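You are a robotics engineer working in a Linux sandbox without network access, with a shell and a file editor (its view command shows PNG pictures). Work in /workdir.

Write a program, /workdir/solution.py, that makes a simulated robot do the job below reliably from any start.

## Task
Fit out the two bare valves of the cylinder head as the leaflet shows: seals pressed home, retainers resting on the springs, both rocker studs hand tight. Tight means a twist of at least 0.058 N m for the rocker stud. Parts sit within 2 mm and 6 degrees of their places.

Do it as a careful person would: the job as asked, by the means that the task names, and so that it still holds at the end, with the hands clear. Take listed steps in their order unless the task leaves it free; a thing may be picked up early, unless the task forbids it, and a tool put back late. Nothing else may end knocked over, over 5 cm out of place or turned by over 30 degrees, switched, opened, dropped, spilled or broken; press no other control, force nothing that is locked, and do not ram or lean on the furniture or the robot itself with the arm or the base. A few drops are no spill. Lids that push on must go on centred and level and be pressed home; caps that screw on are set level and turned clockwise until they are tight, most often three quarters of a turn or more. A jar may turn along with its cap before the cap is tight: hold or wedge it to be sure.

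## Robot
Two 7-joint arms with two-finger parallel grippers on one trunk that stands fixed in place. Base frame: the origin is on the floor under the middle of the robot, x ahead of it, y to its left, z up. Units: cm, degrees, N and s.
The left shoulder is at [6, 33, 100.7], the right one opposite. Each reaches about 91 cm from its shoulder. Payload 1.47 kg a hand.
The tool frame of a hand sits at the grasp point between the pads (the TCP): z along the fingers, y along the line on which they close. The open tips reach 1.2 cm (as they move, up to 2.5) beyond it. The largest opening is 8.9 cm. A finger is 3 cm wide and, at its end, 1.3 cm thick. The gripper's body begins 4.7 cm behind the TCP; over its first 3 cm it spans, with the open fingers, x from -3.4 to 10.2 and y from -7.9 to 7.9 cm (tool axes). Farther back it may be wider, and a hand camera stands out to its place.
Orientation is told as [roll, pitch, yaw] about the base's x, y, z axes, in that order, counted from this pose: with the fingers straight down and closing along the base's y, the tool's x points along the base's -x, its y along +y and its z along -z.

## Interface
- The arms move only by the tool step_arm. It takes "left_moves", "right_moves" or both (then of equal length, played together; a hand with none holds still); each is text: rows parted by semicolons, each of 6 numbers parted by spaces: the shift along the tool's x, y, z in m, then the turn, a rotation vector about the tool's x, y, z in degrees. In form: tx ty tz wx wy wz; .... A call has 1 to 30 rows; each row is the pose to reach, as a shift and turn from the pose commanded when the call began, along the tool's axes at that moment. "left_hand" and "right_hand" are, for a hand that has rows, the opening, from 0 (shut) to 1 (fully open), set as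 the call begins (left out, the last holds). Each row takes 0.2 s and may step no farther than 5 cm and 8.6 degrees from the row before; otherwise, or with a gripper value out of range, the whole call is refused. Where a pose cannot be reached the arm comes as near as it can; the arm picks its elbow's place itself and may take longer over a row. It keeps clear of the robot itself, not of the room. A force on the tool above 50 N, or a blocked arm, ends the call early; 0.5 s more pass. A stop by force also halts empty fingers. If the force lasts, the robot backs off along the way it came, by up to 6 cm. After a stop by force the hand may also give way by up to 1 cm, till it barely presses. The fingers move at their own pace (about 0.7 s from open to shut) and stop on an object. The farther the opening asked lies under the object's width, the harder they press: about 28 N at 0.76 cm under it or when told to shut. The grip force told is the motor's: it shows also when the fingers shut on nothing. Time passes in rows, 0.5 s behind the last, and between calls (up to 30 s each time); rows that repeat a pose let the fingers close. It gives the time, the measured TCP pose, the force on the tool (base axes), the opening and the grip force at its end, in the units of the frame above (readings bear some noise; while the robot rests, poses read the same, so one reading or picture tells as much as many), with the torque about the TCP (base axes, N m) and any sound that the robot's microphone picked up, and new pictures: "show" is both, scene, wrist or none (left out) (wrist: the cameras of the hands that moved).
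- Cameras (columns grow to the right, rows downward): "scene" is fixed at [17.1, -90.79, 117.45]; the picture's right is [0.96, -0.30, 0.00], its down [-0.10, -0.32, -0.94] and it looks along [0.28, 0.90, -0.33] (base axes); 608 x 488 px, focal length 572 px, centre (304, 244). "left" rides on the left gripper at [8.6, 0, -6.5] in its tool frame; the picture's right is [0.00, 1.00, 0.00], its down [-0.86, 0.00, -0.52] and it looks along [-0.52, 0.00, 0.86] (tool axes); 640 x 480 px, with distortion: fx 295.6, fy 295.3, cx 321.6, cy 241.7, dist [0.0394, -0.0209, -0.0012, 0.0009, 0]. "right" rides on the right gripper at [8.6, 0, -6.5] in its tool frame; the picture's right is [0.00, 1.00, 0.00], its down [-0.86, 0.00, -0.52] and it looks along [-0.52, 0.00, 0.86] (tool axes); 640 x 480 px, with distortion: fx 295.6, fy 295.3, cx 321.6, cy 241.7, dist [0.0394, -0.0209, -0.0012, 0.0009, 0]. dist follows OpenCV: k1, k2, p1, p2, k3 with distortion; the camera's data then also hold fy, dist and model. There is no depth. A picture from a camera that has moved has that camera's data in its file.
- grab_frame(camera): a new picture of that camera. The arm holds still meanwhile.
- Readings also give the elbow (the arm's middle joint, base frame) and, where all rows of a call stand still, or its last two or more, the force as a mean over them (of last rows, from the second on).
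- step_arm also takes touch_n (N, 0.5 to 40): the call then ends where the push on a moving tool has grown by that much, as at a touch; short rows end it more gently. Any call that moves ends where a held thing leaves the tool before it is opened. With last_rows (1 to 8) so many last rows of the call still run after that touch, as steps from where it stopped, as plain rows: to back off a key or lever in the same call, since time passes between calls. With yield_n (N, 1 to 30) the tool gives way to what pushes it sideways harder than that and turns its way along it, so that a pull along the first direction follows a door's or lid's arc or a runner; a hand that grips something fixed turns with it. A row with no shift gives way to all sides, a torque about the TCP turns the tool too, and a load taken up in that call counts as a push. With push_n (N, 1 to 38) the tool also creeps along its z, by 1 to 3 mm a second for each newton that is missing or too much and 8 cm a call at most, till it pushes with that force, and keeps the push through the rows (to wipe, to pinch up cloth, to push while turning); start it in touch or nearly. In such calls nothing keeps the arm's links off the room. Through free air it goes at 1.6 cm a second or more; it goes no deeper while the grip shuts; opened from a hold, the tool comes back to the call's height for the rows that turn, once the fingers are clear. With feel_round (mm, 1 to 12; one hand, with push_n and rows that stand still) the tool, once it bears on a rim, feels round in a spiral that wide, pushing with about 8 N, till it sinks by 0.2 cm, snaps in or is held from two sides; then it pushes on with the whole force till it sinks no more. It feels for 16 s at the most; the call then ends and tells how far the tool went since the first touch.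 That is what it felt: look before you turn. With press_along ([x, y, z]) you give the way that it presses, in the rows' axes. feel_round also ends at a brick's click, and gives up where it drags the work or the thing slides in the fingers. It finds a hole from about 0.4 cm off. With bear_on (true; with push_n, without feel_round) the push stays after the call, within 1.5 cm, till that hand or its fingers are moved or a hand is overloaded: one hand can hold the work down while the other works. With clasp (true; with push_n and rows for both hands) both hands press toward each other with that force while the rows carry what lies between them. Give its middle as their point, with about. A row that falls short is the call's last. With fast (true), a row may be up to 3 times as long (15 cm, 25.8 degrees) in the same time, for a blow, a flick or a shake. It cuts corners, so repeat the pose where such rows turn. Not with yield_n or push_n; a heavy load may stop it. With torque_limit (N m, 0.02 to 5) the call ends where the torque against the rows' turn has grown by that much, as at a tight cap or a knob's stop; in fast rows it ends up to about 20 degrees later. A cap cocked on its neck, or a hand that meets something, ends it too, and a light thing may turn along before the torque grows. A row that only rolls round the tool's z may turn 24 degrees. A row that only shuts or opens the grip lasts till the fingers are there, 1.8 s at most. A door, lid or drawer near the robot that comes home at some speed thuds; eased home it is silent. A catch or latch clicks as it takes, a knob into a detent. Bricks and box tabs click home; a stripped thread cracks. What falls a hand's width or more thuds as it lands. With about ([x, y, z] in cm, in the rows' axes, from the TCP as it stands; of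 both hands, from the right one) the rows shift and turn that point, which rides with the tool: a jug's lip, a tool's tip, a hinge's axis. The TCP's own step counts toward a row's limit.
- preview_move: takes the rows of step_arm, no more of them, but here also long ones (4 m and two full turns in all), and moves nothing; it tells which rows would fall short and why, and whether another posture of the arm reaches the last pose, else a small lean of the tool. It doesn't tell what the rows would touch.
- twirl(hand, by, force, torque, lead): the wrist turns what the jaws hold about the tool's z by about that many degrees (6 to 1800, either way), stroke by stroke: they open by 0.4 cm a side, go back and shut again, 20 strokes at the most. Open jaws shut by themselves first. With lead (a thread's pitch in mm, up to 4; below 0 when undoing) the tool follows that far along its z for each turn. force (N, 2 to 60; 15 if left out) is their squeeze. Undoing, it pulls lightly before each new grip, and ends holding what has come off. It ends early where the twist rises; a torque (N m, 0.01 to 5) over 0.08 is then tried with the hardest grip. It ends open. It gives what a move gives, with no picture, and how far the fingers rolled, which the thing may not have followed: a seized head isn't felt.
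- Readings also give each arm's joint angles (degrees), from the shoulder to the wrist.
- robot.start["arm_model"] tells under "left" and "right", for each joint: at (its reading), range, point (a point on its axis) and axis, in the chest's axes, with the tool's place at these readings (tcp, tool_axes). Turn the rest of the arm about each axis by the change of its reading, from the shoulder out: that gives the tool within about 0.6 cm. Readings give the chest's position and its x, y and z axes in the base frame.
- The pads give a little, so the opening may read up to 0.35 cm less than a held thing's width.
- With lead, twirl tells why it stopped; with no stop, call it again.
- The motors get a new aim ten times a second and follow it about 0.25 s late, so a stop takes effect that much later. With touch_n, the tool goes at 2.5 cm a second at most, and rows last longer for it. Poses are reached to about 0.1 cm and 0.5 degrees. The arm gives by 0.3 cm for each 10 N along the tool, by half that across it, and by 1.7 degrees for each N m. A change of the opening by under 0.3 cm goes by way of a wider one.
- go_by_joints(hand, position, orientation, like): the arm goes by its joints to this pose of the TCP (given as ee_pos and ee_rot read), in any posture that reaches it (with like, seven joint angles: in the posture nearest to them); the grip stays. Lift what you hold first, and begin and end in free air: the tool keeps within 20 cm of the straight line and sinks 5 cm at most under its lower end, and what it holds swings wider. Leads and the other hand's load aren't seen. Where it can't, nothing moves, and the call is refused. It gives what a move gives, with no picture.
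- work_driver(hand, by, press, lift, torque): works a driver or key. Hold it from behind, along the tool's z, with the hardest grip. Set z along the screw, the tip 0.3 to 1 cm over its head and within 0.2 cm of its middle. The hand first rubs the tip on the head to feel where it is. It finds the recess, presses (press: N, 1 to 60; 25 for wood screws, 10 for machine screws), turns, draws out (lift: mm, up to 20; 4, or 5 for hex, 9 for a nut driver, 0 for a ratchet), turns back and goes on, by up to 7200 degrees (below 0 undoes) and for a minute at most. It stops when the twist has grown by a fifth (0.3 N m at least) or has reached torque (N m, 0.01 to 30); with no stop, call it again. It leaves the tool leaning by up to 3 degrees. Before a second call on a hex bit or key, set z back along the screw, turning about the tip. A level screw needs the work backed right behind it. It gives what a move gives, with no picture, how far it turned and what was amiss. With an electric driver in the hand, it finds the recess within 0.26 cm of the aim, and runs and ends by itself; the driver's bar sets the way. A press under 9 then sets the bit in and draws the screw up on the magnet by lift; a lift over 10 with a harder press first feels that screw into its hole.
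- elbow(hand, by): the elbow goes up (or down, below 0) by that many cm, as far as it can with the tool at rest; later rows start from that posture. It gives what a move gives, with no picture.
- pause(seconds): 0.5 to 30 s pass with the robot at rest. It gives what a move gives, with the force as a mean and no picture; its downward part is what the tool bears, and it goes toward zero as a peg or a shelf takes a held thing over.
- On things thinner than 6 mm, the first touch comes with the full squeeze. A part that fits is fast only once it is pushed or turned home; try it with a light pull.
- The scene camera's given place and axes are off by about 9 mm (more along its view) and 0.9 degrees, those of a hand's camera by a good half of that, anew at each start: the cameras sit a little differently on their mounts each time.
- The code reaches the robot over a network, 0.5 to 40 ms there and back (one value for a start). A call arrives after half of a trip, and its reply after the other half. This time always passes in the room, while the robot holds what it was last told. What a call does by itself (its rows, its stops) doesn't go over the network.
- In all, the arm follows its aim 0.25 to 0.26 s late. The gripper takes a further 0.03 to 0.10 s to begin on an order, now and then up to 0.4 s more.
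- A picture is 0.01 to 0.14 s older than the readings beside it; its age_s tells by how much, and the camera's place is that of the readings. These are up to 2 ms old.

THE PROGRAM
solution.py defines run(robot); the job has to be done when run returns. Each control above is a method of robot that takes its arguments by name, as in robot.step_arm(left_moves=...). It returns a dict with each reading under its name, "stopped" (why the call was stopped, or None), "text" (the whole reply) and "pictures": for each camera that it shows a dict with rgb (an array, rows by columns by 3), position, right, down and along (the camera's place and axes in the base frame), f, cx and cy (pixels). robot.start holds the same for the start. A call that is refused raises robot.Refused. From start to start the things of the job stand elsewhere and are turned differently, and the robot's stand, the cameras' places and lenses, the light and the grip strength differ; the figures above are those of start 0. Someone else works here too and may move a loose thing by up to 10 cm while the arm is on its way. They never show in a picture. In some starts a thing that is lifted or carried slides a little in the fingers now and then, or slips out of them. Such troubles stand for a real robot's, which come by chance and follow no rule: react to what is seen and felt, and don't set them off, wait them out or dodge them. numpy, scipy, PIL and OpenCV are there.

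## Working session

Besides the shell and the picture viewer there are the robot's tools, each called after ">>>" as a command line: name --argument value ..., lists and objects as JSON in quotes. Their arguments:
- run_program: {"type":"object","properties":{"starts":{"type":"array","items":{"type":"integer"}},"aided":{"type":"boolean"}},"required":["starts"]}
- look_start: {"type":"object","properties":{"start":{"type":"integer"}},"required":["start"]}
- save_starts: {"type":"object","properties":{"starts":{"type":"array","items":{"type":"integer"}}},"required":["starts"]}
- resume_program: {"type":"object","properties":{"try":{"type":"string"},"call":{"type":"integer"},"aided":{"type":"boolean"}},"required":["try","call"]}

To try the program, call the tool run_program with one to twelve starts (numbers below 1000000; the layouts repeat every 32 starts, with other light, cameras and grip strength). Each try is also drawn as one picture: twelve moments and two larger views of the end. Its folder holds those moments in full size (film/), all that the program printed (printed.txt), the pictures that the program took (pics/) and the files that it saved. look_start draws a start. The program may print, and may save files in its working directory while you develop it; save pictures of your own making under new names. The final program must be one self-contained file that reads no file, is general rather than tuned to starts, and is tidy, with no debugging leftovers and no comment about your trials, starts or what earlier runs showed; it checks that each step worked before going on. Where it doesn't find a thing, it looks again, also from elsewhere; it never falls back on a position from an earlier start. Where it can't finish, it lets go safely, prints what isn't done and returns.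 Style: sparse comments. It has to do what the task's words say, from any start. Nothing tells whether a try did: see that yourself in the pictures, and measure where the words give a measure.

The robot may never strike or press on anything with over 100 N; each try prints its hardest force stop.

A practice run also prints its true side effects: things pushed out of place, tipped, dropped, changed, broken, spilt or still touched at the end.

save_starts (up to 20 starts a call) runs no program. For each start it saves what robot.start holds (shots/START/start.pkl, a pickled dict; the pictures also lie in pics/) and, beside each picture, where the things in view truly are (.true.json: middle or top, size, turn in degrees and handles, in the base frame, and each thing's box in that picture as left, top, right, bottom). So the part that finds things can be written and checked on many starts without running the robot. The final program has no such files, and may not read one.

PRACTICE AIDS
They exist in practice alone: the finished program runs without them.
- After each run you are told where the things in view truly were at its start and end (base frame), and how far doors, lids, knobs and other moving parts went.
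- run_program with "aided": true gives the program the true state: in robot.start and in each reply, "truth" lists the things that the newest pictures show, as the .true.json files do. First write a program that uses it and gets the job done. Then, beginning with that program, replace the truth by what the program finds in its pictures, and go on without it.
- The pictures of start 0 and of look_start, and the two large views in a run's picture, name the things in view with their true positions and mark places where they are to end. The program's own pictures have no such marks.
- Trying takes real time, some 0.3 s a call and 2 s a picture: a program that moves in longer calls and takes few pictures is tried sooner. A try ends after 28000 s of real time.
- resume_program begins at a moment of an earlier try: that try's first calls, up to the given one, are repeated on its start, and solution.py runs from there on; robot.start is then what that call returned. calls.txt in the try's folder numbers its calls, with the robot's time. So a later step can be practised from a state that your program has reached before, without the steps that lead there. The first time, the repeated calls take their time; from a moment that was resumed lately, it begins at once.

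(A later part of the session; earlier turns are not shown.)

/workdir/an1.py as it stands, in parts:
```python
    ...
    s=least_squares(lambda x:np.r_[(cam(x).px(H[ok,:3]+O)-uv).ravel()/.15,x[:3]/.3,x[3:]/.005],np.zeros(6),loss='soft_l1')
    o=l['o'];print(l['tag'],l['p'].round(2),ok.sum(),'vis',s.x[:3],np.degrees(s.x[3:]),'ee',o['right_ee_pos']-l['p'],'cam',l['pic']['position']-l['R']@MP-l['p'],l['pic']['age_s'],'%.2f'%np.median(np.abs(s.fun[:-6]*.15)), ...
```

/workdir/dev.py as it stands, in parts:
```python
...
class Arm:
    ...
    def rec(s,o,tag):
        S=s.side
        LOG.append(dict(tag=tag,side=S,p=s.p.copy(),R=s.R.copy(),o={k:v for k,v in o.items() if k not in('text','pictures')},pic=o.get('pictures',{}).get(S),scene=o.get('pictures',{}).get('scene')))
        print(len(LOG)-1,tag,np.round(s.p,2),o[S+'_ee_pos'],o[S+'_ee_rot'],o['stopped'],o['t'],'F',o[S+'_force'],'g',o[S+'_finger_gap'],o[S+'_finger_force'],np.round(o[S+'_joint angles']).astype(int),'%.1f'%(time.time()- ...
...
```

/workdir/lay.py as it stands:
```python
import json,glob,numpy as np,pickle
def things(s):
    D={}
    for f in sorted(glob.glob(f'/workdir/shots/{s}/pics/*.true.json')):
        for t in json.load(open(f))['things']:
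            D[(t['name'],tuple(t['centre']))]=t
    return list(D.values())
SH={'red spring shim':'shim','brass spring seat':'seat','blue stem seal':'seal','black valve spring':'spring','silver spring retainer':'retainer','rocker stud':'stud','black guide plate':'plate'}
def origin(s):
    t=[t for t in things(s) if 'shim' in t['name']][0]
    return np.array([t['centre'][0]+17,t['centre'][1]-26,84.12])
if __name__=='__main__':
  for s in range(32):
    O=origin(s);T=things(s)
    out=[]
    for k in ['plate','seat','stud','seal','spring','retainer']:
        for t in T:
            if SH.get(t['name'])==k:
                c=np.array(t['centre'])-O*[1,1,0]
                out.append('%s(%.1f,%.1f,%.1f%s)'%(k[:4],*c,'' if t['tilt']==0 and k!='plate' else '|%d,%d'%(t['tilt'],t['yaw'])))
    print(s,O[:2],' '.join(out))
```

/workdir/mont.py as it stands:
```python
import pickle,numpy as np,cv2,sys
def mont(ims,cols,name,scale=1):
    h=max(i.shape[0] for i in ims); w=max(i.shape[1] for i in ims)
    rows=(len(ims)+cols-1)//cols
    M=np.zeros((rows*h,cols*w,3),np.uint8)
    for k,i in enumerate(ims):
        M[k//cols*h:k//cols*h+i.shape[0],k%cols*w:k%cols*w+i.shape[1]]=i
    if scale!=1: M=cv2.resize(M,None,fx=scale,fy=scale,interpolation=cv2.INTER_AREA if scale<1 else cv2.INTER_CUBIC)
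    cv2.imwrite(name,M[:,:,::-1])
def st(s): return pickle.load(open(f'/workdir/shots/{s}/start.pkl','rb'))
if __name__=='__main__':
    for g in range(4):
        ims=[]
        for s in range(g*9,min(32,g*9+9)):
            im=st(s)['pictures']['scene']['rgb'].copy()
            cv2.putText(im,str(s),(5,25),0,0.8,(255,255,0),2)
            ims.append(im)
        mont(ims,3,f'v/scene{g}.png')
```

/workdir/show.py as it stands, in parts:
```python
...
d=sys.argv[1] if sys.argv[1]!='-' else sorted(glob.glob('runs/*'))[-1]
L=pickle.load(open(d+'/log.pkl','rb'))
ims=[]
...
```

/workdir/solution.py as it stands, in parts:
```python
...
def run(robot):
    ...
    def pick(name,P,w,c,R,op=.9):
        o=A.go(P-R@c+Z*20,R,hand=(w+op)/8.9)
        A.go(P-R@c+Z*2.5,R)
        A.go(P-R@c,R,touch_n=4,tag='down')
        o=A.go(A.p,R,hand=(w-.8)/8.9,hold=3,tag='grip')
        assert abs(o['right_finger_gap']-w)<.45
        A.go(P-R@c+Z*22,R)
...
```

View /workdir/v/a.png

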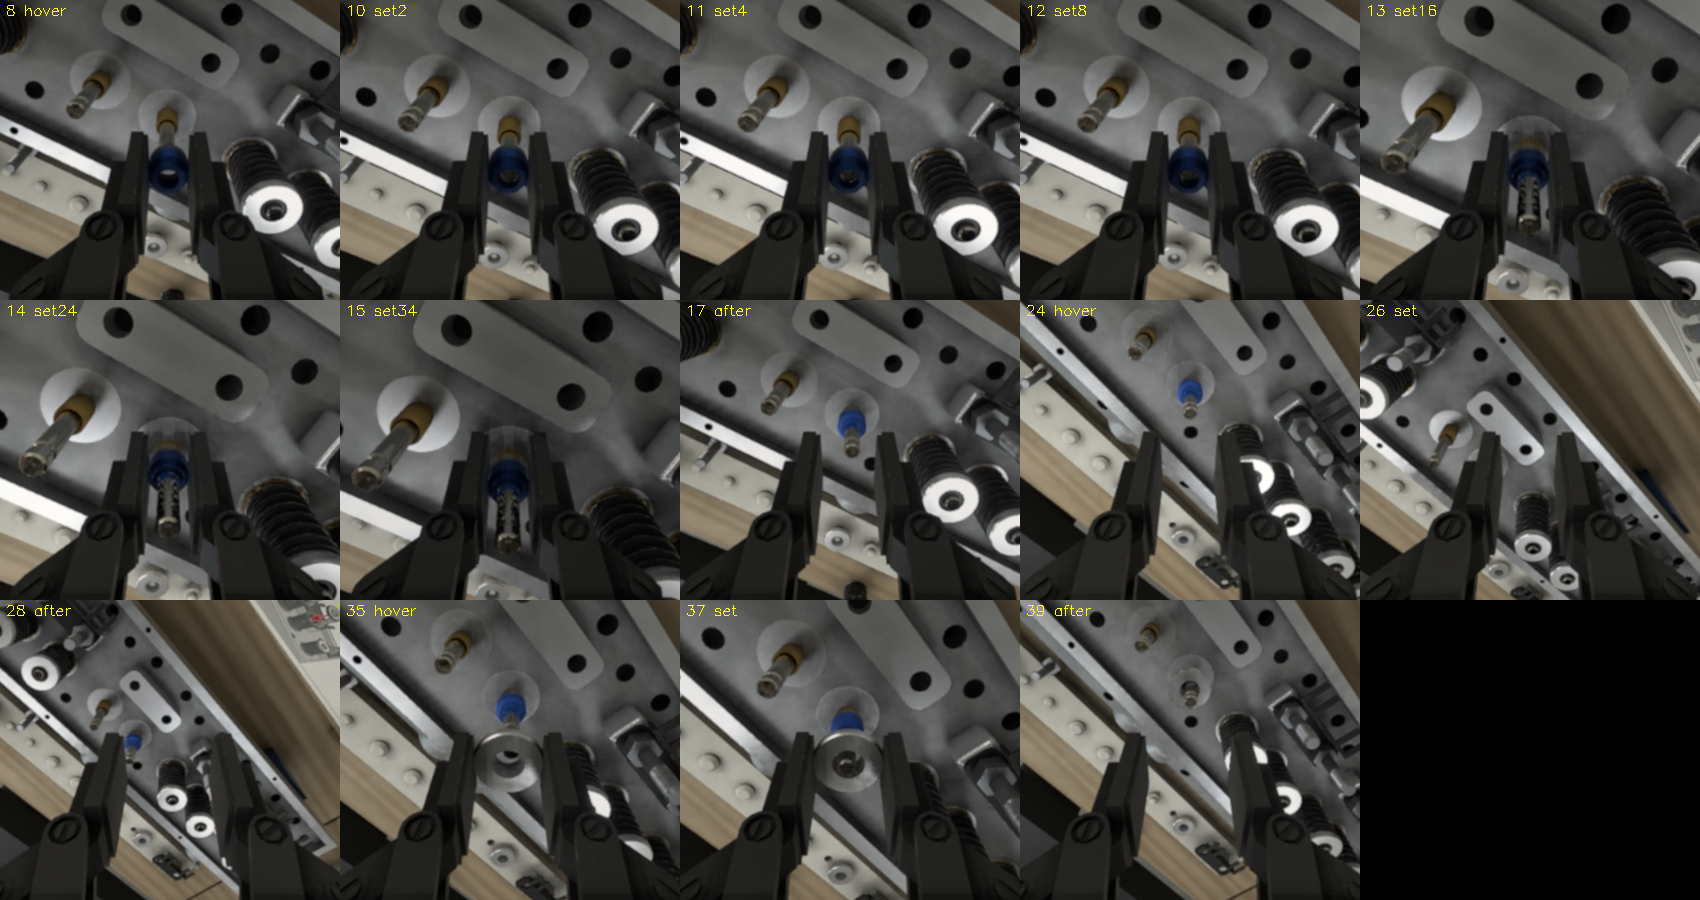

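```bash
cd /workdir
mkdir -p src; cat > src/a_base.py <<'E'
"""Fits the valve gear to the two bare valves of the cylinder head, as the leaflet shows.

All places are in the head's frame, in cm: the origin lies on the deck, on the line of the
valves and at mid length; x points away from the robot, y to its left, z up.
"""
import re

import cv2
import numpy as np
from scipy.optimize import least_squares
from scipy.spatial.transform import Rotation

X, Y, Z = np.eye(3)
DOWN = np.diag([-1.0, 1.0, -1.0])
SIDES = ("left", "right")

TABLE, RACK_TOP, RACK_X = -11.12, -9.57, -17.0
VALVES = {"left": 7.955, "right": 3.215}
FITTED = np.array([-19.12, -14.38, -7.955, -3.215, 14.38, 19.12])
STEM_TOP, GUIDE_TOP, STUD_X, BOSS_TOP = 5.2, 1.8, 4.6, 2.2
# Drilled holes that serve as landmarks: x, y, z, radius.
HOLES = np.array(
    [(-8.165, s * y, -3.5, 0.63) for y in (5.795, 16.49, 23.48) for s in (-1, 1)]
    + [(x, s * 10.985, 1.06, 0.29) for x in (-5.075, 8.92) for s in (-1, 1)]
    + [(-2.59, k * 11.165, 0, 0.63) for k in range(-2, 3)]
    + [(6.595, k * 11.17, 0, 0.62) for k in range(-1, 2)]
    + [(STUD_X, y, BOSS_TOP, 0.53) for y in VALVES.values()])


class Trouble(Exception):
    """A step did not work out."""


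def norm(v):
    return np.linalg.norm(v, axis=-1)


def unit(v):
    return v / (norm(v)[..., None] + 1e-12)


def turn(vector):
    return cv2.Rodrigues(np.asarray(vector, float))[0]


def about(axis, degrees):
    return turn(axis * np.radians(degrees))


def angle(a, b):
    return np.degrees(np.arccos(np.clip(np.sum(a * b, -1), -1, 1)))


def wrap(degrees):
    return (degrees + 180) % 360 - 180


def frame_of(axis):
    """The least turn that takes the z axis to this one."""
    side = np.cross(Z, axis)
    return about(unit(side) if norm(side) > 1e-6 else X, angle(Z, axis))


def hand_axes(yaw, tilt):
    """Fingers down, camera toward the robot at yaw 0; a positive tilt raises the camera."""
    return about(Z, yaw) @ about(Y, tilt) @ DOWN


def tip_reach(gap):
    """How far the fingertips lie beyond the TCP at this opening."""
    return np.sqrt(5.5 ** 2 - (gap / 2 - 0.9) ** 2) - 3.0


E
cat > src/b_view.py <<'E'
# ---------------------------------------------------------------- cameras

def dark_spots(rgb):
    """Centres and radii, in pixels, of the dark ellipses on an even ground."""
    grey = cv2.cvtColor(rgb, cv2.COLOR_RGB2GRAY).astype(np.float32)
    ground = cv2.morphologyEx(cv2.GaussianBlur(grey, (0, 0), 1), cv2.MORPH_CLOSE, np.ones((41, 41)))
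    dark = (grey + 3 < 0.5 * (ground + 3)).astype(np.uint8)
    spots = []
    for outline in cv2.findContours(dark, cv2.RETR_LIST, cv2.CHAIN_APPROX_NONE)[0]:
        area = cv2.contourArea(outline)
        if not 8 <= len(outline) <= 160 or area < 6:
            continue
        (x, y), (w, h), slant = cv2.fitEllipse(outline)
        if not 0.88 < area / (np.pi * w * h / 4 + 1e-9) < 1.1 or min(w, h) < 0.3 * max(w, h):
            continue
        r, x0, y0 = int(max(w, h) / 2 + 5), round(x), round(y)
        if not (r <= x0 < grey.shape[1] - r and r <= y0 < grey.shape[0] - r):
            continue
        rows, cols = np.mgrid[y0 - r:y0 + r + 1, x0 - r:x0 + r + 1]
        patch = grey[rows, cols]
        q = (cols - x + 1j * (rows - y)) * np.exp(-1j * np.radians(slant))
        core, edge, rim = ((q.real / (w / 2 + k)) ** 2 + (q.imag / (h / 2 + k)) ** 2 < 1
                           for k in (-0.2 * min(w, h), 2.2, 4))
        if not core.any():
            continue
        ring = patch[rim & ~edge]
        low, high = np.median(patch[core]), np.median(ring)
        if low >= 0.55 * high or np.percentile(ring, 5) < 0.6 * high:
            continue
        weight = np.clip((0.8 * high + 0.2 * low - patch) / (0.6 * (high - low)), 0, 1) * edge
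        spots.append((np.average(cols, weights=weight), np.average(rows, weights=weight), max(w, h) / 2 + 0.5))
    return np.array(spots).reshape(-1, 3)


def tool_reading(reply, side):
    axes = Rotation.from_euler("xyz", reply[side + "_ee_rot"], degrees=True).as_matrix() @ DOWN
    return np.array(reply[side + "_ee_pos"], float), axes


class View:
    """A hand camera's picture, with the places of the camera and of the tool."""

    def __init__(self, reply, side):
        picture = reply["pictures"][side]
        self.side, self.rgb, self.gap = side, np.asarray(picture["rgb"]), reply[side + "_finger_gap"]
        self.focal = np.array([picture["f"], picture.get("fy", picture["f"])])
        self.centre = np.array([picture["cx"], picture["cy"]])
        self.dist = np.array(picture.get("dist", np.zeros(5)), float)
        self.eye = np.array(picture["position"], float)
        self.axes = np.array([picture["right"], picture["down"], picture["along"]], float).T
        self.reading = self.tool = tool_reading(reply, side)
        self.spots = dark_spots(self.rgb)

    def project(self, points):
        q = (points - self.eye) @ self.axes
        depth = np.maximum(q[..., 2], 0.1)
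        x, y = q[..., 0] / depth, q[..., 1] / depth
        r = np.minimum(x * x + y * y, 2.2)
        k1, k2, p1, p2, _ = self.dist
        k = 1 + k1 * r + k2 * r * r
        return np.stack([x * k + 2 * p1 * x * y + p2 * (r + 2 * x * x),
                         y * k + p1 * (r + 2 * y * y) + 2 * p2 * x * y], -1) * self.focal + self.centre

    def rays(self, pixels):
        flat = ((np.reshape(pixels, (-1, 1, 2)) - self.centre) / self.focal).astype(float)
        flat = cv2.undistortPoints(flat, np.eye(3), self.dist)[:, 0]
        return unit(np.c_[flat, np.ones(len(flat))] @ self.axes.T)

    def on_level(self, pixels, height):
        rays = self.rays(pixels)
        return self.eye + rays * ((height - self.eye[2]) / np.minimum(rays[:, 2], -1e-3))[:, None]

    def spot_size(self, points, radius):
        return radius * self.focal[0] / np.maximum((points - self.eye) @ self.axes[:, 2], 0.1)


def find_head(view):
    """Lets the dark spots vote for the head's place: (votes, x, y, z, yaw) in the base frame."""
    best = (0,)
    if len(view.spots) < 6:
        return best
    for height in np.arange(78.0, 91.0, 2.0):
        seen, holes = [], []
        for hole in HOLES:
            points = view.on_level(view.spots[:, :2], height + hole[2])
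            fits = np.abs(np.log(view.spots[:, 2] / view.spot_size(points, hole[3]))) < 0.5
            seen += list(points[fits, :2])
            holes += [hole[:2]] * fits.sum()
        for yaw in np.radians(np.arange(-21, 22, 1.5)) if seen else ():
            origins = np.array(seen) - np.array(holes) @ turn(Z * yaw)[:2, :2].T
            weights = np.exp(-norm(origins[:, None] - origins) ** 2 / 0.9)
            votes = weights.sum(1)
            k = votes.argmax()
            if votes[k] > best[0]:
                best = (votes[k], *(weights[k] @ origins / votes[k]), height, yaw)
    return best


class Calibration:
    """Kalman filter for the head's place and for how each camera sits on its hand."""

    JITTER = np.array([0.07] * 3 + [0.001] * 3)

    def __init__(self, head, views):
        self.state = np.r_[head, np.zeros(12)]
        self.spread = np.diag(np.square([1.5, 1.5, 2.5, 0.04] + ([0.5] * 3 + [0.01] * 3) * 2))
        self.mounts = {v.side: ((v.eye - v.reading[0]) @ v.reading[1], v.reading[1].T @ v.axes) for v in views}

    def to_head(self, position, axes=np.eye(3), state=None):
        state = self.state if state is None else state
        back = turn(-Z * state[3])
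        return back @ (position - state[:3]), back @ axes

    def mount(self, side, state=None):
        error = (self.state if state is None else state)[4 + 6 * SIDES.index(side):][:6]
        position, axes = self.mounts[side]
        return position + error[:3], axes @ turn(error[3:])

    def pose(self, view, state):
        position, axes = self.to_head(*view.reading, state)
        position, axes = position + state[16:19], turn(state[19:]) @ axes
        offset, lens = self.mount(view.side, state)
        view.tool, view.eye, view.axes = (position, axes), position + axes @ offset, axes @ lens

    def place(self, view, learn=True):
        """Sets the view's pose by the holes that it shows, and tells how many they are."""
        def predict(state):
            self.pose(view, state)
            return view.project(HOLES[:, :3])

        prior = np.r_[self.state, np.zeros(6)]
        spread = np.diag(np.r_[np.zeros(16), self.JITTER ** 2])
        spread[:16, :16] = self.spread
        state, pairs = prior, []
        for _ in range(4 if len(view.spots) else 0):
            slopes = np.stack([predict(state + d) - predict(state - d) for d in np.eye(22) * 1e-4], -1) / 2e-4
            misses = view.spots[:, :2] - predict(state)[:, None] - (slopes @ (prior - state))[:, None]
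            sizes = view.spots[:, 2] / view.spot_size(HOLES[:, :3], HOLES[:, 3])[:, None]
            pairs, change, after = self.associate(misses, np.abs(np.log(sizes)) < 0.4, slopes, spread)
            state = prior + change
        if len(pairs) < 3:
            state = prior
        elif learn:
            self.state, self.spread = state[:16], after[:16, :16]
        self.pose(view, state)
        return len(pairs)

    @staticmethod
    def associate(misses, allowed, slopes, spread):
        """The largest set of hole and spot pairs that agree, grown from each likely first pair."""
        def distances(change, spread):
            inverse = np.linalg.inv(slopes @ spread @ slopes.transpose(0, 2, 1) + 0.06 * np.eye(2))
            rest = misses - (slopes @ change)[:, None]
            return np.where(allowed, np.einsum("hsi,hij,hsj->hs", rest, inverse, rest), np.inf), rest, inverse

        best = ([], np.zeros(22), spread)
        first = distances(best[1], spread)[0]
        for seed in np.argsort(first, axis=None)[:12]:
            pairs, change, now = [], np.zeros(22), spread
            hole, spot = np.unravel_index(seed, first.shape)
            if (hole, spot) in best[0]:
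                continue
            while True:
                far, rest, inverse = distances(change, now)
                if pairs:
                    far[[h for h, _ in pairs]] = np.inf
                    hole, spot = np.unravel_index(far.argmin(), far.shape)
                if far[hole, spot] > 14:
                    break
                gain = now @ slopes[hole].T @ inverse[hole]
                change, now = change + gain @ rest[hole, spot], now - gain @ slopes[hole] @ now
                pairs.append((hole, spot))
            if len(pairs) > len(best[0]):
                best = (pairs, change, (now + now.T) / 2)
        return best


E
cat > wrap.py <<'E'
import pickle,time,numpy as np
class Logged:
    def __init__(s,robot):
        s._r=robot;s.start=robot.start;s.Refused=robot.Refused;s.log=[('start',{},robot.start,0)];s.t0=time.time()
    def __getattr__(s,name):
        f=getattr(s._r,name)
        def call(**kw):
            try:o=f(**kw)
            except s.Refused as e:
                s.log.append((name,kw,dict(refused=str(e)),time.time()-s.t0));raise
            s.log.append((name,kw,o,time.time()-s.t0));return o
        return call
    def save(s): pickle.dump(s.log,open('log.pkl','wb'))
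E
cat > t1.py <<'E'
import numpy as np,pickle,time
exec(open('src/a_base.py').read()+open('src/b_view.py').read())
from lay import origin
for s in range(32):
    st=pickle.load(open(f'shots/{s}/start.pkl','rb'))
    t=time.time()
    V=[View(st,k) for k in SIDES]
    F=[find_head(v) for v in V]
    b=max(F);t1=time.time()
    cal=Calibration(b[1:],V)
    n=[cal.place(v) for v in sorted(V,key=lambda v:-F[V.index(v)][0])]
    print(s,[round(f[0],1) for f in F],np.round(b[1:4]-origin(s),1),n,np.round(cal.state[:3]-origin(s),2),'%.2f %.2f %.2f'%(np.degrees(cal.state[3]),t1-t,time.time()-t1),st['chest position'])
E
python3 t1.py
```

```text
0 [np.float64(9.2), np.float64(14.6)] [ 0.1 -0.2 -0.1] [16, 10] [-0.33 -0.37  0.78] 0.30 2.82 0.08 [-0.01, 0.05, 100.69]
1 [np.float64(5.0), np.float64(12.1)] [ 1.  -0.6 -2.1] [13, 5] [ 0.31 -0.09 -1.02] -0.23 1.11 0.10 [0.02, 0.05, 100.73]
2 [np.float64(8.1), np.float64(14.2)] [-0.2  0.1 -0.1] [15, 8] [-0.21  0.2  -0.2 ] 0.14 2.31 0.07 [-0.02, -0.02, 100.75]
3 [np.float64(7.9), np.float64(14.8)] [-0.5  0.7 -0.1] [16, 8] [-0.27  0.1   0.19] 0.01 1.84 0.09 [0.04, 0.02, 100.67]
4 [np.float64(8.5), np.float64(12.6)] [-0.3  0.6 -0.1] [13, 9] [ 0.16  0.22 -0.05] 0.26 1.92 0.12 [-0.06, -0.07, 100.69]
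5 [np.float64(6.0), np.float64(13.8)] [ 0.7 -0.1 -0.1] [15, 6] [ 0.1  -0.23  0.08] -0.34 1.73 0.10 [0.05, 0.0, 100.7]
6 [np.float64(6.9), np.float64(6.7)] [-1.   0.9  1.9] [8, 7] [-0.47  0.04  0.16] -0.05 0.95 0.12 [0.03, 0.07, 100.63]
7 [np.float64(5.3), np.float64(12.2)] [-0.3  0.7  1.9] [14, 6] [0.01 0.44 0.84] -0.28 1.95 0.07 [-0.11, -0.08, 100.71]
8 [np.float64(10.4), np.float64(16.0)] [-0.2  0.1 -0.1] [16, 12] [0.1  0.4  0.43] 0.25 2.81 0.13 [-0.0, 0.03, 100.7]
9 [np.float64(9.0), np.float64(8.5)] [ 0.1 -0.4 -0.1] [9, 10] [-0.15  0.19  0.39] 0.17 1.17 0.13 [-0.04, -0.01, 100.71]
10 [np.float64(6.3), np.float64(7.9)] [-0.4  0.1 -0.1] [8, 8] [-0.7   0.18  0.49] -0.07 1.10 0.09 [-0.0, 0.01, 100.71]
11 [np.float64(6.9), np.float64(13.0)] [ 0.1  0.3 -0.1] [13, 7] [ 0.27 -0.14 -0.05] -0.13 1.24 0.10 [0.01, 0.0, 100.68]
12 [np.float64(6.7), np.float64(12.6)] [-1.  -0.  -0.1] [13, 7] [-0.52  0.   -0.1 ] -0.06 1.44 0.09 [0.11, 0.03, 100.67]
13 [np.float64(6.9), np.float64(10.9)] [-1.2 -0.5  1.9] [13, 7] [-0.31 -0.41  0.42] -0.60 1.37 0.10 [0.04, -0.05, 100.62]
14 [np.float64(7.9), np.float64(5.9)] [ 0.5 -0.9 -0.1] [10, 6] [-0.24 -0.45  0.2 ] -0.22 0.50 0.06 [-0.05, 0.01, 100.73]
15 [np.float64(7.1), np.float64(14.7)] [ 0.4  0.6 -0.1] [15, 7] [ 0.26  0.36 -0.2 ] -0.04 1.80 0.09 [-0.09, -0.03, 100.76]
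16 [np.float64(8.5), np.float64(8.0)] [ 0.1  0.2 -0.1] [9, 8] [ 0.18 -0.15 -0.39] -0.12 0.84 0.08 [0.02, 0.0, 100.69]
17 [np.float64(7.4), np.float64(6.8)] [-0.4 -0.4 -0.1] [9, 8] [-0.83 -0.03  1.  ] 0.01 0.94 0.06 [-0.02, 0.02, 100.75]
18 [np.float64(10.9), np.float64(8.8)] [-0.3  0.5 -0.1] [11, 9] [-0.1   0.04 -0.08] -0.18 1.15 0.09 [0.04, 0.08, 100.75]
19 [np.float64(5.9), np.float64(9.8)] [ 1.  -0.1 -0.1] [10, 6] [ 0.85 -0.12 -0.39] 0.09 0.89 0.08 [-0.09, -0.03, 100.71]
20 [np.float64(8.6), np.float64(8.9)] [ 0.   0.6 -0.1] [11, 9] [ 0.65  0.5  -0.57] 0.09 1.36 0.08 [0.06, 0.04, 100.72]
21 [np.float64(8.1), np.float64(13.8)] [-0.2 -1.1 -0.1] [14, 9] [-0.07  0.06  0.28] 0.14 1.39 0.09 [0.14, 0.05, 100.72]
22 [np.float64(8.6), np.float64(12.9)] [ 0.4 -0.3 -0.1] [13, 8] [ 0.33  0.08 -0.03] 0.17 1.47 0.08 [-0.1, 0.01, 100.7]
23 [np.float64(4.0), np.float64(10.3)] [-0.1  0.4 -0.1] [11, 4] [-0.35  0.13  0.18] -0.37 1.19 0.08 [0.1, 0.05, 100.75]
24 [np.float64(11.2), np.float64(13.2)] [ 0.7  0.2 -0.1] [14, 12] [ 0.04 -0.07  0.03] 0.18 1.83 0.11 [0.12, 0.02, 100.78]
25 [np.float64(7.4), np.float64(7.2)] [ 0.   0.5 -0.1] [8, 8] [ 0.23  0.31 -0.18] 0.02 1.00 0.11 [0.03, 0.08, 100.63]
26 [np.float64(8.8), np.float64(11.0)] [ 0.8  0.2 -0.1] [12, 9] [ 0.41 -0.33  0.04] -0.16 1.49 0.08 [-0.05, 0.04, 100.79]
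27 [np.float64(8.7), np.float64(6.8)] [ 0.3  0.6 -0.1] [9, 8] [-0.09  0.18  0.15] 0.06 0.99 0.08 [0.03, -0.07, 100.64]
28 [np.float64(9.9), np.float64(12.3)] [ 0.4  0.1 -0.1] [14, 10] [ 0.49 -0.38 -0.13] -0.25 1.85 0.09 [0.1, 0.04, 100.72]
29 [np.float64(9.5), np.float64(13.5)] [-0.7 -0.   1.9] [16, 10] [-0.35  0.2   0.5 ] 0.33 2.49 0.08 [0.03, -0.03, 100.79]
30 [np.float64(6.5), np.float64(9.8)] [-0.2  0.1 -0.1] [11, 7] [-0.7  -0.13  0.52] -0.38 0.76 0.09 [0.01, -0.02, 100.69]
31 [np.float64(10.5), np.float64(15.0)] [ 0.3 -0.3 -0.1] [15, 11] [-0.08 -0.25  0.11] -0.20 2.30 0.06 [-0.06, -0.09, 100.76]
```

```bash
cd /workdir; cat > src/e_arm.py <<'E'
# ---------------------------------------------------------------- arms

class Arm:
    """One arm. Every move starts from the latest reading, so errors do not add up."""

    def __init__(self, robot, side, calibration):
        self.robot, self.side, self.calibration = robot, side, calibration
        self.sign = 1 if side == "left" else -1
        self.note(robot.start)
        self.base = np.array(robot.start["chest position"]) + robot.start["arm_model"][side]["point"][0]

    def note(self, reply):
        self.reply, self.gap = reply, reply[self.side + "_finger_gap"]
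        self.position, self.axes = self.calibration.to_head(*tool_reading(reply, self.side))
        return reply

    @property
    def shoulder(self):
        return self.calibration.to_head(self.base)[0]

    def outward(self, position, axes):
        """The yaw at which the camera faces away from the shoulder, mid-range for the wrist."""
        way = position - 24.7 * axes[..., 2] - self.shoulder
        return np.degrees(np.arctan2(way[..., 1], way[..., 0])) + 180

    def twist(self, position, axes):
        yaw = np.degrees(np.arctan2(-axes[..., 1, 0] - axes[..., 0, 1], axes[..., 1, 1] - axes[..., 0, 0]))
        return wrap(yaw - self.outward(position, axes))

    def stretch(self, position, axes):
        """The distance from the shoulder to the wrist."""
        fingers = axes[..., 2]
        way = position - 24.7 * fingers - self.shoulder
        return norm(way - 7.6 * unit(way - fingers * np.sum(way * fingers, -1, keepdims=True)))

    def path(self, start, end, pace=4.5, turn_pace=8.0):
        """Poses from one pose to another; the wrist turns the way that its range allows."""
        twists = [self.twist(*start), self.twist(*end)]
        wrist = self.sign * self.reply[self.side + "_joint angles"][6]
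        for k, (position, axes) in enumerate((start, end)):
            if abs(wrist - twists[k]) > 250 and np.trace(axes.T @ self.axes) > 2.9:
                twists[k] += np.copysign(360, wrist)
        yaws = np.array(twists) + [self.outward(*start), self.outward(*end)]
        turned = np.hypot(yaws[1] - yaws[0], angle(start[1][:, 2], end[1][:, 2]))
        count = int(np.ceil(max(norm(end[0] - start[0]) / pace, turned / turn_pace, 1)))
        while True:
            poses = [(start[0] + t * (end[0] - start[0]),
                      frame_of(-unit((1 - t) * start[1][:, 2] + t * end[1][:, 2]))
                      @ hand_axes((1 - t) * yaws[0] + t * yaws[1], 0)) for t in np.linspace(0, 1, count + 1)]
            if all(np.trace(a[1].T @ b[1]) > 1 + 2 * np.cos(np.radians(turn_pace + 0.2)) for a, b in zip(poses, poses[1:])):
                return poses[1:]
            count += 1

    def rows(self, poses):
        return ";".join(" ".join(f"{v:.5f}" for v in (
            *(position - self.position) @ self.axes / 100,
            *Rotation.from_matrix(self.axes.T @ axes).as_rotvec(degrees=True))) for position, axes in poses)

    def step(self, poses, gap=None, **options):
        options[self.side + "_moves"] = self.rows(poses)
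        if gap is not None:
            options[self.side + "_hand"] = float(np.clip(gap / 8.9, 0, 1))
        return self.note(self.robot.step_arm(**options))

    @property
    def pose(self):
        return self.position, self.axes

    def go(self, *stops, gap=None, look=False, pace=4.5, **options):
        """Moves through the poses; with look, returns the picture taken at the last one."""
        stops = list(stops)
        while True:
            poses, ends = [], []
            for start, end in zip([self.pose] + stops, stops):
                poses += self.path(start, end, pace)
                ends.append(len(poses))
            if len(poses) < 30:
                break
            if self.step(poses[:24], gap, **options)["stopped"] or norm(self.position - poses[23][0]) > 2:
                raise Trouble(f"the {self.side} arm was held up: {self.reply['stopped'] or 'out of reach'}")
            stops = [stop for stop, end in zip(stops, ends) if end > 24]
        if not look:
            return self.step(poses, gap, **options)
        view = View(self.step(poses + poses[-1:], gap, show="wrist", **options), self.side)
        view.holes = self.calibration.place(view)
        self.position, self.axes = view.tool
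        return view

    def eye_at(self, eye, yaw, tilt):
        axes = hand_axes(yaw, tilt)
        return np.array(eye, float) - axes @ self.calibration.mount(self.side)[0], axes

    def park(self):
        spot = self.shoulder + [24, 17 * self.sign, 10]
        yaw = self.outward(spot, DOWN) + np.clip(self.twist(*self.pose), -120, 120)
        self.go((spot, hand_axes(yaw, 0)))


E
cat > solution.py <<'E'
import sys; sys.path.insert(0,'/workdir')
from wrap import Logged
exec(''.join(open('/workdir/src/'+f).read() for f in ('a_base.py','b_view.py','e_arm.py')))
def run(robot):
    robot=Logged(robot)
    try: job(robot)
    finally: robot.save()
def job(robot):
    V=[View(robot.start,k) for k in SIDES]
    F=[find_head(v) for v in V]
    cal=Calibration(max(F)[1:],V)
    for k in np.argsort([-f[0] for f in F]): cal.place(V[k])
    A={s:Arm(robot,s,cal) for s in SIDES}
    A['left'].park()
    for side in ('right','left'):
        a=A[side];s=a.sign;a.note(a.reply)
        P=[a.eye_at((-21,-8*s,17),90*s,12),a.eye_at((-21,14*s,17),90*s,12),a.eye_at((4,9*s,19),150*s,0),a.eye_at((-7,5*s,22),190*s,38),
           a.eye_at((-23,12*s,17),-90*s,12),a.eye_at((-23,34*s,17),-90*s,12)]
        if a.twist(*a.pose)*s>0: P=P[::-1]
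        for p in P:
            v=a.go(p,look=True);print(side,v.holes,np.round(a.position-p[0],2),a.reply[side+'_joint angles'],round(a.twist(*a.pose)),a.reply['stopped'])
        if side=='right': a.park()
    print(np.round(cal.state,3),np.round(np.sqrt(np.diag(cal.spread)),3))
    r=robot.preview_move(left_moves=a.rows([(a.position+Z*3,a.axes),(a.position+X*80,a.axes),(a.position,a.axes)]))
    print(r)
    print(robot.preview_move(left_moves=a.rows([(a.position+Z*3,a.axes)])))
E
```

```text
(no output)
```

>>> run_program --starts '[31,27]' --aided true

```text
start 31: the program ran to its end; ended at 37 s after 16 calls; force stops 0; side effects: none; picture: runs/012_start31/film.png
truly, at the start (base frame, cm): brass spring seat middle [33.5, 12.2, 76.0], turned 90.0 degrees; black valve spring middle [39.7, -0.8, 74.5], turned -88.0 degrees; silver spring retainer middle [33.5, -11.3, 75.2], turned 84.0 degrees; brass spring seat middle [34.2, 5.4, 75.6], turned 97.0 degrees; black valve spring middle [26.6, -20.7, 75.5], turned -34.0 degrees; silver spring retainer middle [33.5, -18.5, 75.8], turned 90.0 degrees; red spring shim middle [33.5, 17.0, 75.7], turned 90.0 degrees; black guide plate middle [34.5, -31.0, 76.4], turned -70.0 degrees; blue stem seal middle [38.0, -22.3, 73.7], turned -6.0 degrees; rocker stud middle [27.2, -11.6, 75.9], turned -55.0 degrees; blue stem seal middle [37.9, -26.2, 73.9], turned 60.0 degrees; rocker stud middle [28.1, -41.5, 75.9], turned -63.0 degrees; valve gear leaflet middle [78.9, -9.0, 98.3], turned -90.0 degrees
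truly, at the end (base frame, cm): brass spring seat middle [33.5, 12.2, 76.0], turned 90.0 degrees; black valve spring middle [39.7, -0.8, 74.5], turned -88.0 degrees; silver spring retainer middle [33.5, -11.3, 75.2], turned 84.0 degrees; brass spring seat middle [34.2, 5.4, 75.6], turned 97.0 degrees; black valve spring middle [26.6, -20.7, 75.5], turned -34.0 degrees; silver spring retainer middle [33.5, -18.5, 75.8], turned 90.0 degrees; red spring shim middle [33.5, 17.0, 75.7], turned 90.0 degrees; black guide plate middle [34.5, -31.0, 76.4], turned -70.0 degrees; blue stem seal middle [38.0, -22.3, 73.7], turned -6.0 degrees; rocker stud middle [27.2, -11.6, 75.9], turned -55.0 degrees; blue stem seal middle [37.9, -26.2, 73.9], turned 60.0 degrees; rocker stud middle [28.1, -41.5, 75.9], turned -63.0 degrees; white mailer right inner wall middle [37.5, 46.6, 73.1], turned to -0.0 degrees (shut 90.0, open 0.0); black cover nut middle [47.5, -68.4, 82.7], turned -90.0 degrees; yellow nut driver middle [54.5, -57.0, 80.4], turned -90.0 degrees; white mailer right wall top middle [37.5, 50.0, 73.1], turned to -0.0 degrees (shut 90.0, open 0.0)
truly, parts that move: white mailer right front ear turns from 90 (shut) to 0 (open) degrees: -0 at the start, -0 to -0 on the way, -0 at the end; white mailer right wall top turns from 90 (shut) to 0 (open) degrees: -0 at the start, -0 to -0 on the way, -0 at the end; white mailer right inner wall turns from 90 (shut) to 0 (open) degrees: -0 at the start, -0 to -0 on the way, -0 at the end; white mailer right outer wall turns from 90 (shut) to 0 (open) degrees: -0 at the start, -0 to -0 on the way, -0 at the end
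-0.0, 'shut_open': [90.0, 0.0]}], 'pictures': {}}
{'stopped': None, 'text': 'every row is in reach', 'every row is in reach': '', 'truth': [{'name': 'brass spring seat', 'centre': [33.5, 12.2, 76.0], 'size': [3.3, 3.3, 0.8], 'yaw': 90.0, 'tilt': 0, 'foot_top_z': [75.6, 76.4]}, {'name': 'black valve spring', 'centre': [39.7, -0.8, 74.5], 'size': [3.2, 3.2, 5.1], 'yaw': -88.0, 'tilt': 90, 'foot_top_z': [72.3, 76.8]}, {'name': 'silver spring retainer', 'centre': [33.5, -11.3, 75.2], 'size': [3.1, 3.1, 1.0], 'yaw': 84.0, 'tilt': 6, 'foot_top_z': [74.5, 75.8]}, {'name': 'brass spring seat', 'centre': [34.2, 5.4, 75.6], 'size': [3.3, 3.3, 0.8], 'yaw': 97.0, 'tilt': 24, 'foot_top_z': [74.3, 76.9]}, {'name': 'black valve spring', 'centre': [26.6, -20.7, 75.5], 'size': [3.2, 3.2, 5.1], 'yaw': -34.0, 'tilt': 0, 'foot_top_z': [73.0, 78.1]}, {'name': 'silver spring retainer', 'centre': [33.5, -18.5, 75.8], 'size': [3.1, 3.1, 1.0], 'yaw': 90.0, 'tilt': 0, 'foot_top_z': [75.3, 76.2]}, {'name': 'red spring shim', 'centre': [33.5, 17.0, 75.7], 'size': [3.3, 3.3, 0.2], 'yaw': 90.0, 'tilt': 0, 'foot_top_z': [75.6, 75.7]}, {'name': 'black guide plate', 'centre': [34.5, -31.0, 76.4], 'size': [7.0, 4.4, 1.2], 'yaw': -70.0, 'tilt': 0, 'foot_top_z': [75.8, 77.0]}, {'name': 'blue stem seal', 'centre': [38.0, -22.3, 73.7], 'size': [1.8, 1.8, 1.5], 'yaw': -6.0, 'tilt': 0, 'foot_top_z': [73.0, 74.5]}, {'name': 'rocker stud', 'centre': [27.2, -11.6, 75.9], 'size': [2.0, 1.7, 5.9], 'yaw': -55.0, 'tilt': 0, 'foot_top_z': [73.0, 78.9]}, {'name': 'blue stem seal', 'centre': [37.9, -26.2, 73.9], 'size': [1.8, 1.8, 1.5], 'yaw': 60.0, 'tilt': 90, 'foot_top_z': [72.8, 75.0]}, {'name': 'rocker stud', 'centre': [28.1, -41.5, 75.9], 'size': [2.0, 1.7, 5.9], 'yaw': -63.0, 'tilt': 0, 'foot_top_z': [73.0, 78.9]},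 {'name': 'white mailer right inner wall', 'centre': [37.5, 46.6, 73.1], 'handles': [[37.5, 44.3, 73.1]], 'moves': 'turns', 'axis': [-1.0, 0.0, 0.0], 'pivot': [37.5, 49.7, 73.1], 'now': -0.0, 'shut_open': [90.0, 0.0]}, {'name': 'black cover nut', 'centre': [47.5, -68.4, 82.7], 'size': [1.3, 1.5, 1.1], 'yaw': -90.0, 'tilt': 0, 'foot_top_z': [82.1, 83.2]}, {'name': 'yellow nut driver', 'centre': [54.5, -57.0, 80.4], 'size': [2.9, 2.9, 14.8], 'yaw': -90.0, 'tilt': 0, 'foot_top_z': [73.0, 87.8]}, {'name': 'white mailer right wall top', 'centre': [37.5, 50.0, 73.1], 'moves': 'turns', 'axis': [-1.0, 0.0, 0.0], 'pivot': [37.5, 50.4, 73.1], 'now': -0.0, 'shut_open': [90.0, 0.0]}], 'pictures': {}}

start 27: the program ran to its end; ended at 36 s after 16 calls; force stops 0; side effects: none; picture: runs/012_start27/film.png
truly, at the start (base frame, cm): brass spring seat middle [53.5, 22.2, 76.0], turned 90.0 degrees; black valve spring middle [46.4, -12.9, 75.5], turned 56.0 degrees; silver spring retainer middle [53.5, -3.9, 75.8], turned 90.0 degrees; brass spring seat middle [53.5, 17.6, 76.0], turned 90.0 degrees; black valve spring middle [47.8, 24.7, 75.5], turned 144.0 degrees; silver spring retainer middle [53.5, -10.3, 75.4], turned 99.0 degrees; red spring shim middle [53.5, 27.0, 75.7], turned 90.0 degrees; black guide plate middle [54.5, -21.8, 76.4], turned -95.0 degrees; blue stem seal middle [48.2, -7.2, 73.7], turned -163.0 degrees; rocker stud middle [58.7, -8.5, 75.9], turned -70.0 degrees; blue stem seal middle [44.2, 12.4, 73.7], turned -167.0 degrees; rocker stud middle [65.5, -28.5, 75.9], turned -158.0 degrees
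truly, at the end (base frame, cm): brass spring seat middle [53.5, 22.2, 76.0], turned 90.0 degrees; black valve spring middle [46.4, -12.9, 75.5], turned 56.0 degrees; silver spring retainer middle [53.5, -3.9, 75.8], turned 90.0 degrees; brass spring seat middle [53.5, 17.6, 76.0], turned 90.0 degrees; black valve spring middle [47.8, 24.7, 75.5], turned 144.0 degrees; silver spring retainer middle [53.5, -10.3, 75.4], turned 99.0 degrees; red spring shim middle [53.5, 27.0, 75.7], turned 90.0 degrees; black guide plate middle [54.5, -21.8, 76.4], turned -95.0 degrees; blue stem seal middle [48.2, -7.2, 73.7], turned -163.0 degrees; rocker stud middle [58.7, -8.5, 75.9], turned -70.0 degrees; blue stem seal middle [44.2, 12.4, 73.7], turned -167.0 degrees; rocker stud middle [65.5, -28.5, 75.9], turned -158.0 degrees; white mailer right inner wall middle [57.5, 56.6, 73.1], turned to -0.0 degrees (shut 90.0, open 0.0); white mailer right wall top middle [57.5, 60.0, 73.1], turned to -0.0 degrees (shut 90.0, open 0.0); green stem seal box middle [72.5, 52.5, 73.9], turned -95.0 degrees; white mailer right front ear middle [49.3, 64.8, 73.1], turned to -0.0 degrees (shut 90.0, open 0.0)
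truly, parts that move: white mailer right front ear turns from 90 (shut) to 0 (open) degrees: -0 at the start, -0 to -0 on the way, -0 at the end; white mailer right inner wall turns from 90 (shut) to 0 (open) degrees: -0 at the start, -0 to -0 on the way, -0 at the end; white mailer right wall top turns from 90 (shut) to 0 (open) degrees: -0 at the start, -0 to -0 on the way, -0 at the end
very row is in reach', 'every row is in reach': '', 'truth': [{'name': 'brass spring seat', 'centre': [53.5, 22.2, 76.0], 'size': [3.3, 3.3, 0.8], 'yaw': 90.0, 'tilt': 0, 'foot_top_z': [75.6, 76.4]}, {'name': 'black valve spring', 'centre': [46.4, -12.9, 75.5], 'size': [3.2, 3.2, 5.1], 'yaw': 56.0, 'tilt': 0, 'foot_top_z': [73.0, 78.1]}, {'name': 'silver spring retainer', 'centre': [53.5, -3.9, 75.8], 'size': [3.1, 3.1, 1.0], 'yaw': 90.0, 'tilt': 0, 'foot_top_z': [75.3, 76.2]}, {'name': 'brass spring seat', 'centre': [53.5, 17.6, 76.0], 'size': [3.3, 3.3, 0.8], 'yaw': 90.0, 'tilt': 0, 'foot_top_z': [75.6, 76.4]}, {'name': 'black valve spring', 'centre': [47.8, 24.7, 75.5], 'size': [3.2, 3.2, 5.1], 'yaw': 144.0, 'tilt': 0, 'foot_top_z': [73.0, 78.1]}, {'name': 'silver spring retainer', 'centre': [53.5, -10.3, 75.4], 'size': [3.1, 3.1, 1.0], 'yaw': 99.0, 'tilt': 24, 'foot_top_z': [74.2, 76.6]}, {'name': 'red spring shim', 'centre': [53.5, 27.0, 75.7], 'size': [3.3, 3.3, 0.2], 'yaw': 90.0, 'tilt': 0, 'foot_top_z': [75.6, 75.7]}, {'name': 'black guide plate', 'centre': [54.5, -21.8, 76.4], 'size': [7.0, 4.4, 1.2], 'yaw': -95.0, 'tilt': 0, 'foot_top_z': [75.8, 77.0]}, {'name': 'blue stem seal', 'centre': [48.2, -7.2, 73.7], 'size': [1.8, 1.8, 1.5], 'yaw': -163.0, 'tilt': 0, 'foot_top_z': [73.0, 74.5]}, {'name': 'rocker stud', 'centre': [58.7, -8.5, 75.9], 'size': [2.0, 1.7, 5.9], 'yaw': -70.0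, 'tilt': 0, 'foot_top_z': [73.0, 78.9]}, {'name': 'blue stem seal', 'centre': [44.2, 12.4, 73.7], 'size': [1.8, 1.8, 1.5], 'yaw': -167.0, 'tilt': 0, 'foot_top_z': [73.0, 74.5]}, {'name': 'rocker stud', 'centre': [65.5, -28.5, 75.9], 'size': [2.0, 1.7, 5.9], 'yaw': -158.0, 'tilt': 0, 'foot_top_z': [73.0, 78.9]}, {'name': 'white mailer right inner wall', 'centre': [57.5, 56.6, 73.1], 'handles': [[57.5, 54.3, 73.1]], 'moves': 'turns', 'axis': [-1.0, 0.0, 0.0], 'pivot': [57.5, 59.7, 73.1], 'now': -0.0, 'shut_open': [90.0, 0.0]}, {'name': 'white mailer right wall top', 'centre': [57.5, 60.0, 73.1], 'moves': 'turns', 'axis': [-1.0, 0.0, 0.0], 'pivot': [57.5, 60.4, 73.1], 'now': -0.0, 'shut_open': [90.0, 0.0]}, {'name': 'green stem seal box', 'centre': [72.5, 52.5, 73.9], 'size': [4.5, 7.0, 1.8], 'yaw': -95.0, 'tilt': 0, 'foot_top_z': [73.0, 74.8]}, {'name': 'white mailer right front ear', 'centre': [49.3, 64.8, 73.1], 'handles': [[49.7, 63.1, 73.1]], 'moves': 'turns', 'axis': [-1.0, 0.0, 0.0], 'pivot': [49.1, 67.0, 73.1], 'now': -0.0, 'shut_open': [90.0, 0.0]}], 'pictures': {}}
```

```bash
cd /workdir; for s in 31 27; do cut -c1-420 runs/012_start$s/printed.txt | head -17; done; cat > showv.py <<'E'
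import sys,glob
from mont import *
d=sys.argv[1]
L=pickle.load(open(glob.glob('runs/'+d+'*')[-1]+'/log.pkl','rb'))
ims=[];sel=[int(a) for a in sys.argv[2:]]
for i,(n,kw,o,t) in enumerate(L):
    if i==0 or (sel and i not in sel): continue
    for k,p in o.get('pictures',{}).items():
        im=p['rgb'].copy();cv2.putText(im,'%d %s'%(i,k),(5,20),0,.7,(255,255,0),2);ims.append(im)
mont(ims,3,'v/a.png',1 if len(ims)<=6 else .8)
E
python3 showv.py 012_start31; python3 - <<'E'
import pickle
L=pickle.load(open('/workdir/runs/012_start31/log.pkl','rb'))
print([round(l[3],1) for l in L])
E
```

```text
right 5 [ 0.03 -0.52 -0.09] [43.7, -29.6, -2.6, 153.9, 10.3, 48.2, -54.7] 51 None
right 3 [-0.12  0.31  0.17] [22.5, -53.1, -23.9, 162.6, -7.8, 66.7, -79.3] 95 None
right 3 [ 0.1  -0.1   0.21] [20.5, -8.9, -6.1, 126.9, -0.9, 61.9, -14.7] 16 None
right 16 [ 0.08 -0.13 -0.27] [8.7, -31.9, 29.7, 157.3, -28.1, 27.2, 70.4] -58 None
right 2 [-0.03 -0.12  0.09] [8.8, -33.2, 36.0, 147.3, 10.2, 68.6, 124.2] -139 None
right 1 [-0.15  0.35 -0.25] [-1.6, -55.1, 7.2, 165.7, -6.4, 70.1, 94.7] -98 None
left 2 [-0.36 -0.05 -0.46] [45.4, -0.2, 14.5, 126.7, 8.3, 43.8, -35.7] -31 None
left 3 [ 0.39 -0.01  0.23] [36.8, -34.1, -0.9, 155.1, 11.9, 52.3, -60.8] -56 None
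left 5 [-0.08  0.15  0.08] [27.3, 6.4, 7.8, 108.8, -1.0, 64.9, 5.5] 5 None
left 15 [ 0.11 -0.25 -0.14] [40.4, 1.1, 18.5, 124.4, -48.5, 50.5, 99.3] 73 None
left 3 [-0.04  0.06 -0.03] [41.9, 1.8, 21.0, 119.2, -6.6, 70.1, 155.9] 153 None
left 1 [-0.13  0.06 -0.16] [37.4, -34.7, 4.1, 152.9, -7.1, 69.6, 133.6] 133 None
[ 5.0479e+01 -8.9880e+00  8.4272e+01 -1.0000e-03 -3.8100e-01  2.7100e-01
  3.3100e-01 -3.0000e-03  4.0000e-03 -9.0000e-03  3.3400e-01  2.4400e-01
 -3.1600e-01  2.0000e-03  3.0000e-03  2.0000e-03] [0.028 0.029 0.1   0.001 0.045 0.039 0.101 0.001 0.001 0.001 0.047 0.042
 0.101 0.001 0.001 0.001]
{'stopped': None, 'text': 'left hand would fall short: row 2, 3 (row 2: the arm is stretched; short by 34.6 cm and 0.0 degrees; another posture of the arm reaches the last pose)', 'left hand would fall short': 'row 2, 3 (row 2: the arm is stretched; short by 34.6 cm and 0.0 degrees; another posture of the arm reaches the last pose)', 'truth': [{'name': 'brass spring seat', 'centre': [33.5, 12.2, 76.0], 'size': [3.3, 
right 2 [ 0.17 -0.01 -0.08] [35.7, 13.7, -0.3, 107.0, 12.3, 53.0, -61.4] 55 None
right 3 [-0.32 -0.04  0.2 ] [21.4, -3.2, -9.7, 126.6, 13.9, 54.7, -86.1] 80 None
right 3 [ 0.08  0.21 -0.28] [27.4, 38.4, -14.5, 63.2, 9.2, 79.5, -15.9] 11 None
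right 16 [-0.14 -0.09  0.22] [69.3, 16.5, -38.5, 112.5, -32.6, 30.1, 69.4] -49 None
right 3 [ 0.13  0.13 -0.06] [71.6, 17.4, -36.5, 103.5, 0.8, 69.3, 125.3] -130 None
right 1 [-0.02 -0.04  0.06] [66.4, -8.4, -49.5, 127.9, -19.9, 62.7, 117.3] -106 None
left 4 [ 0.13 -0.15 -0.04] [55.3, 12.9, -23.0, 111.0, 18.8, 52.2, -67.9] -57 None
left 3 [-0.1   0.03 -0.07] [41.2, -4.1, -31.8, 129.1, 12.2, 52.9, -87.8] -83 None
left 5 [-0.02  0.09  0.03] [40.8, 39.2, -37.6, 69.3, 23.0, 78.9, -24.6] -13 None
left 15 [ 0.07 -0.   -0.07] [95.6, 32.0, -69.6, 116.5, 7.4, 22.8, 41.1] 48 None
left 2 [-0.13  0.04 -0.05] [101.5, 38.5, -78.7, 106.1, 27.9, 72.8, 103.9] 128 None
left 1 [ 0.17 -0.13  0.04] [107.5, 30.2, -102.0, 128.6, 20.3, 60.5, 83.1] 104 None
[ 7.0481e+01  1.0200e+00  8.4160e+01  1.0000e-03  2.9500e-01 -1.5300e-01
 -7.0100e-01  6.0000e-03 -4.0000e-03  3.0000e-03 -4.6500e-01 -1.1000e-01
  6.1000e-01  4.0000e-03  3.0000e-03 -1.0000e-03] [0.028 0.032 0.1   0.001 0.048 0.042 0.101 0.001 0.001 0.001 0.047 0.042
 0.101 0.001 0.001 0.001]
{'stopped': None, 'text': 'left hand would fall short: row 2, 3 (row 2: the arm is stretched; short by 52.8 cm and 0.0 degrees; another posture of the arm reaches the last pose)', 'left hand would fall short': 'row 2, 3 (row 2: the arm is stretched; short by 52.8 cm and 0.0 degrees; another posture of the arm reaches the last pose)', 'truth': [{'name': 'brass spring seat', 'centre': [53.5, 22.2, 76.0], 'size': [3.3, 
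[0, 6.9, 12.3, 15.7, 19.9, 24.2, 29.6, 33.1, 34.8, 39.6, 43.4, 47.6, 52.1, 56.8, 61.6, 63.0, 63.9]
```

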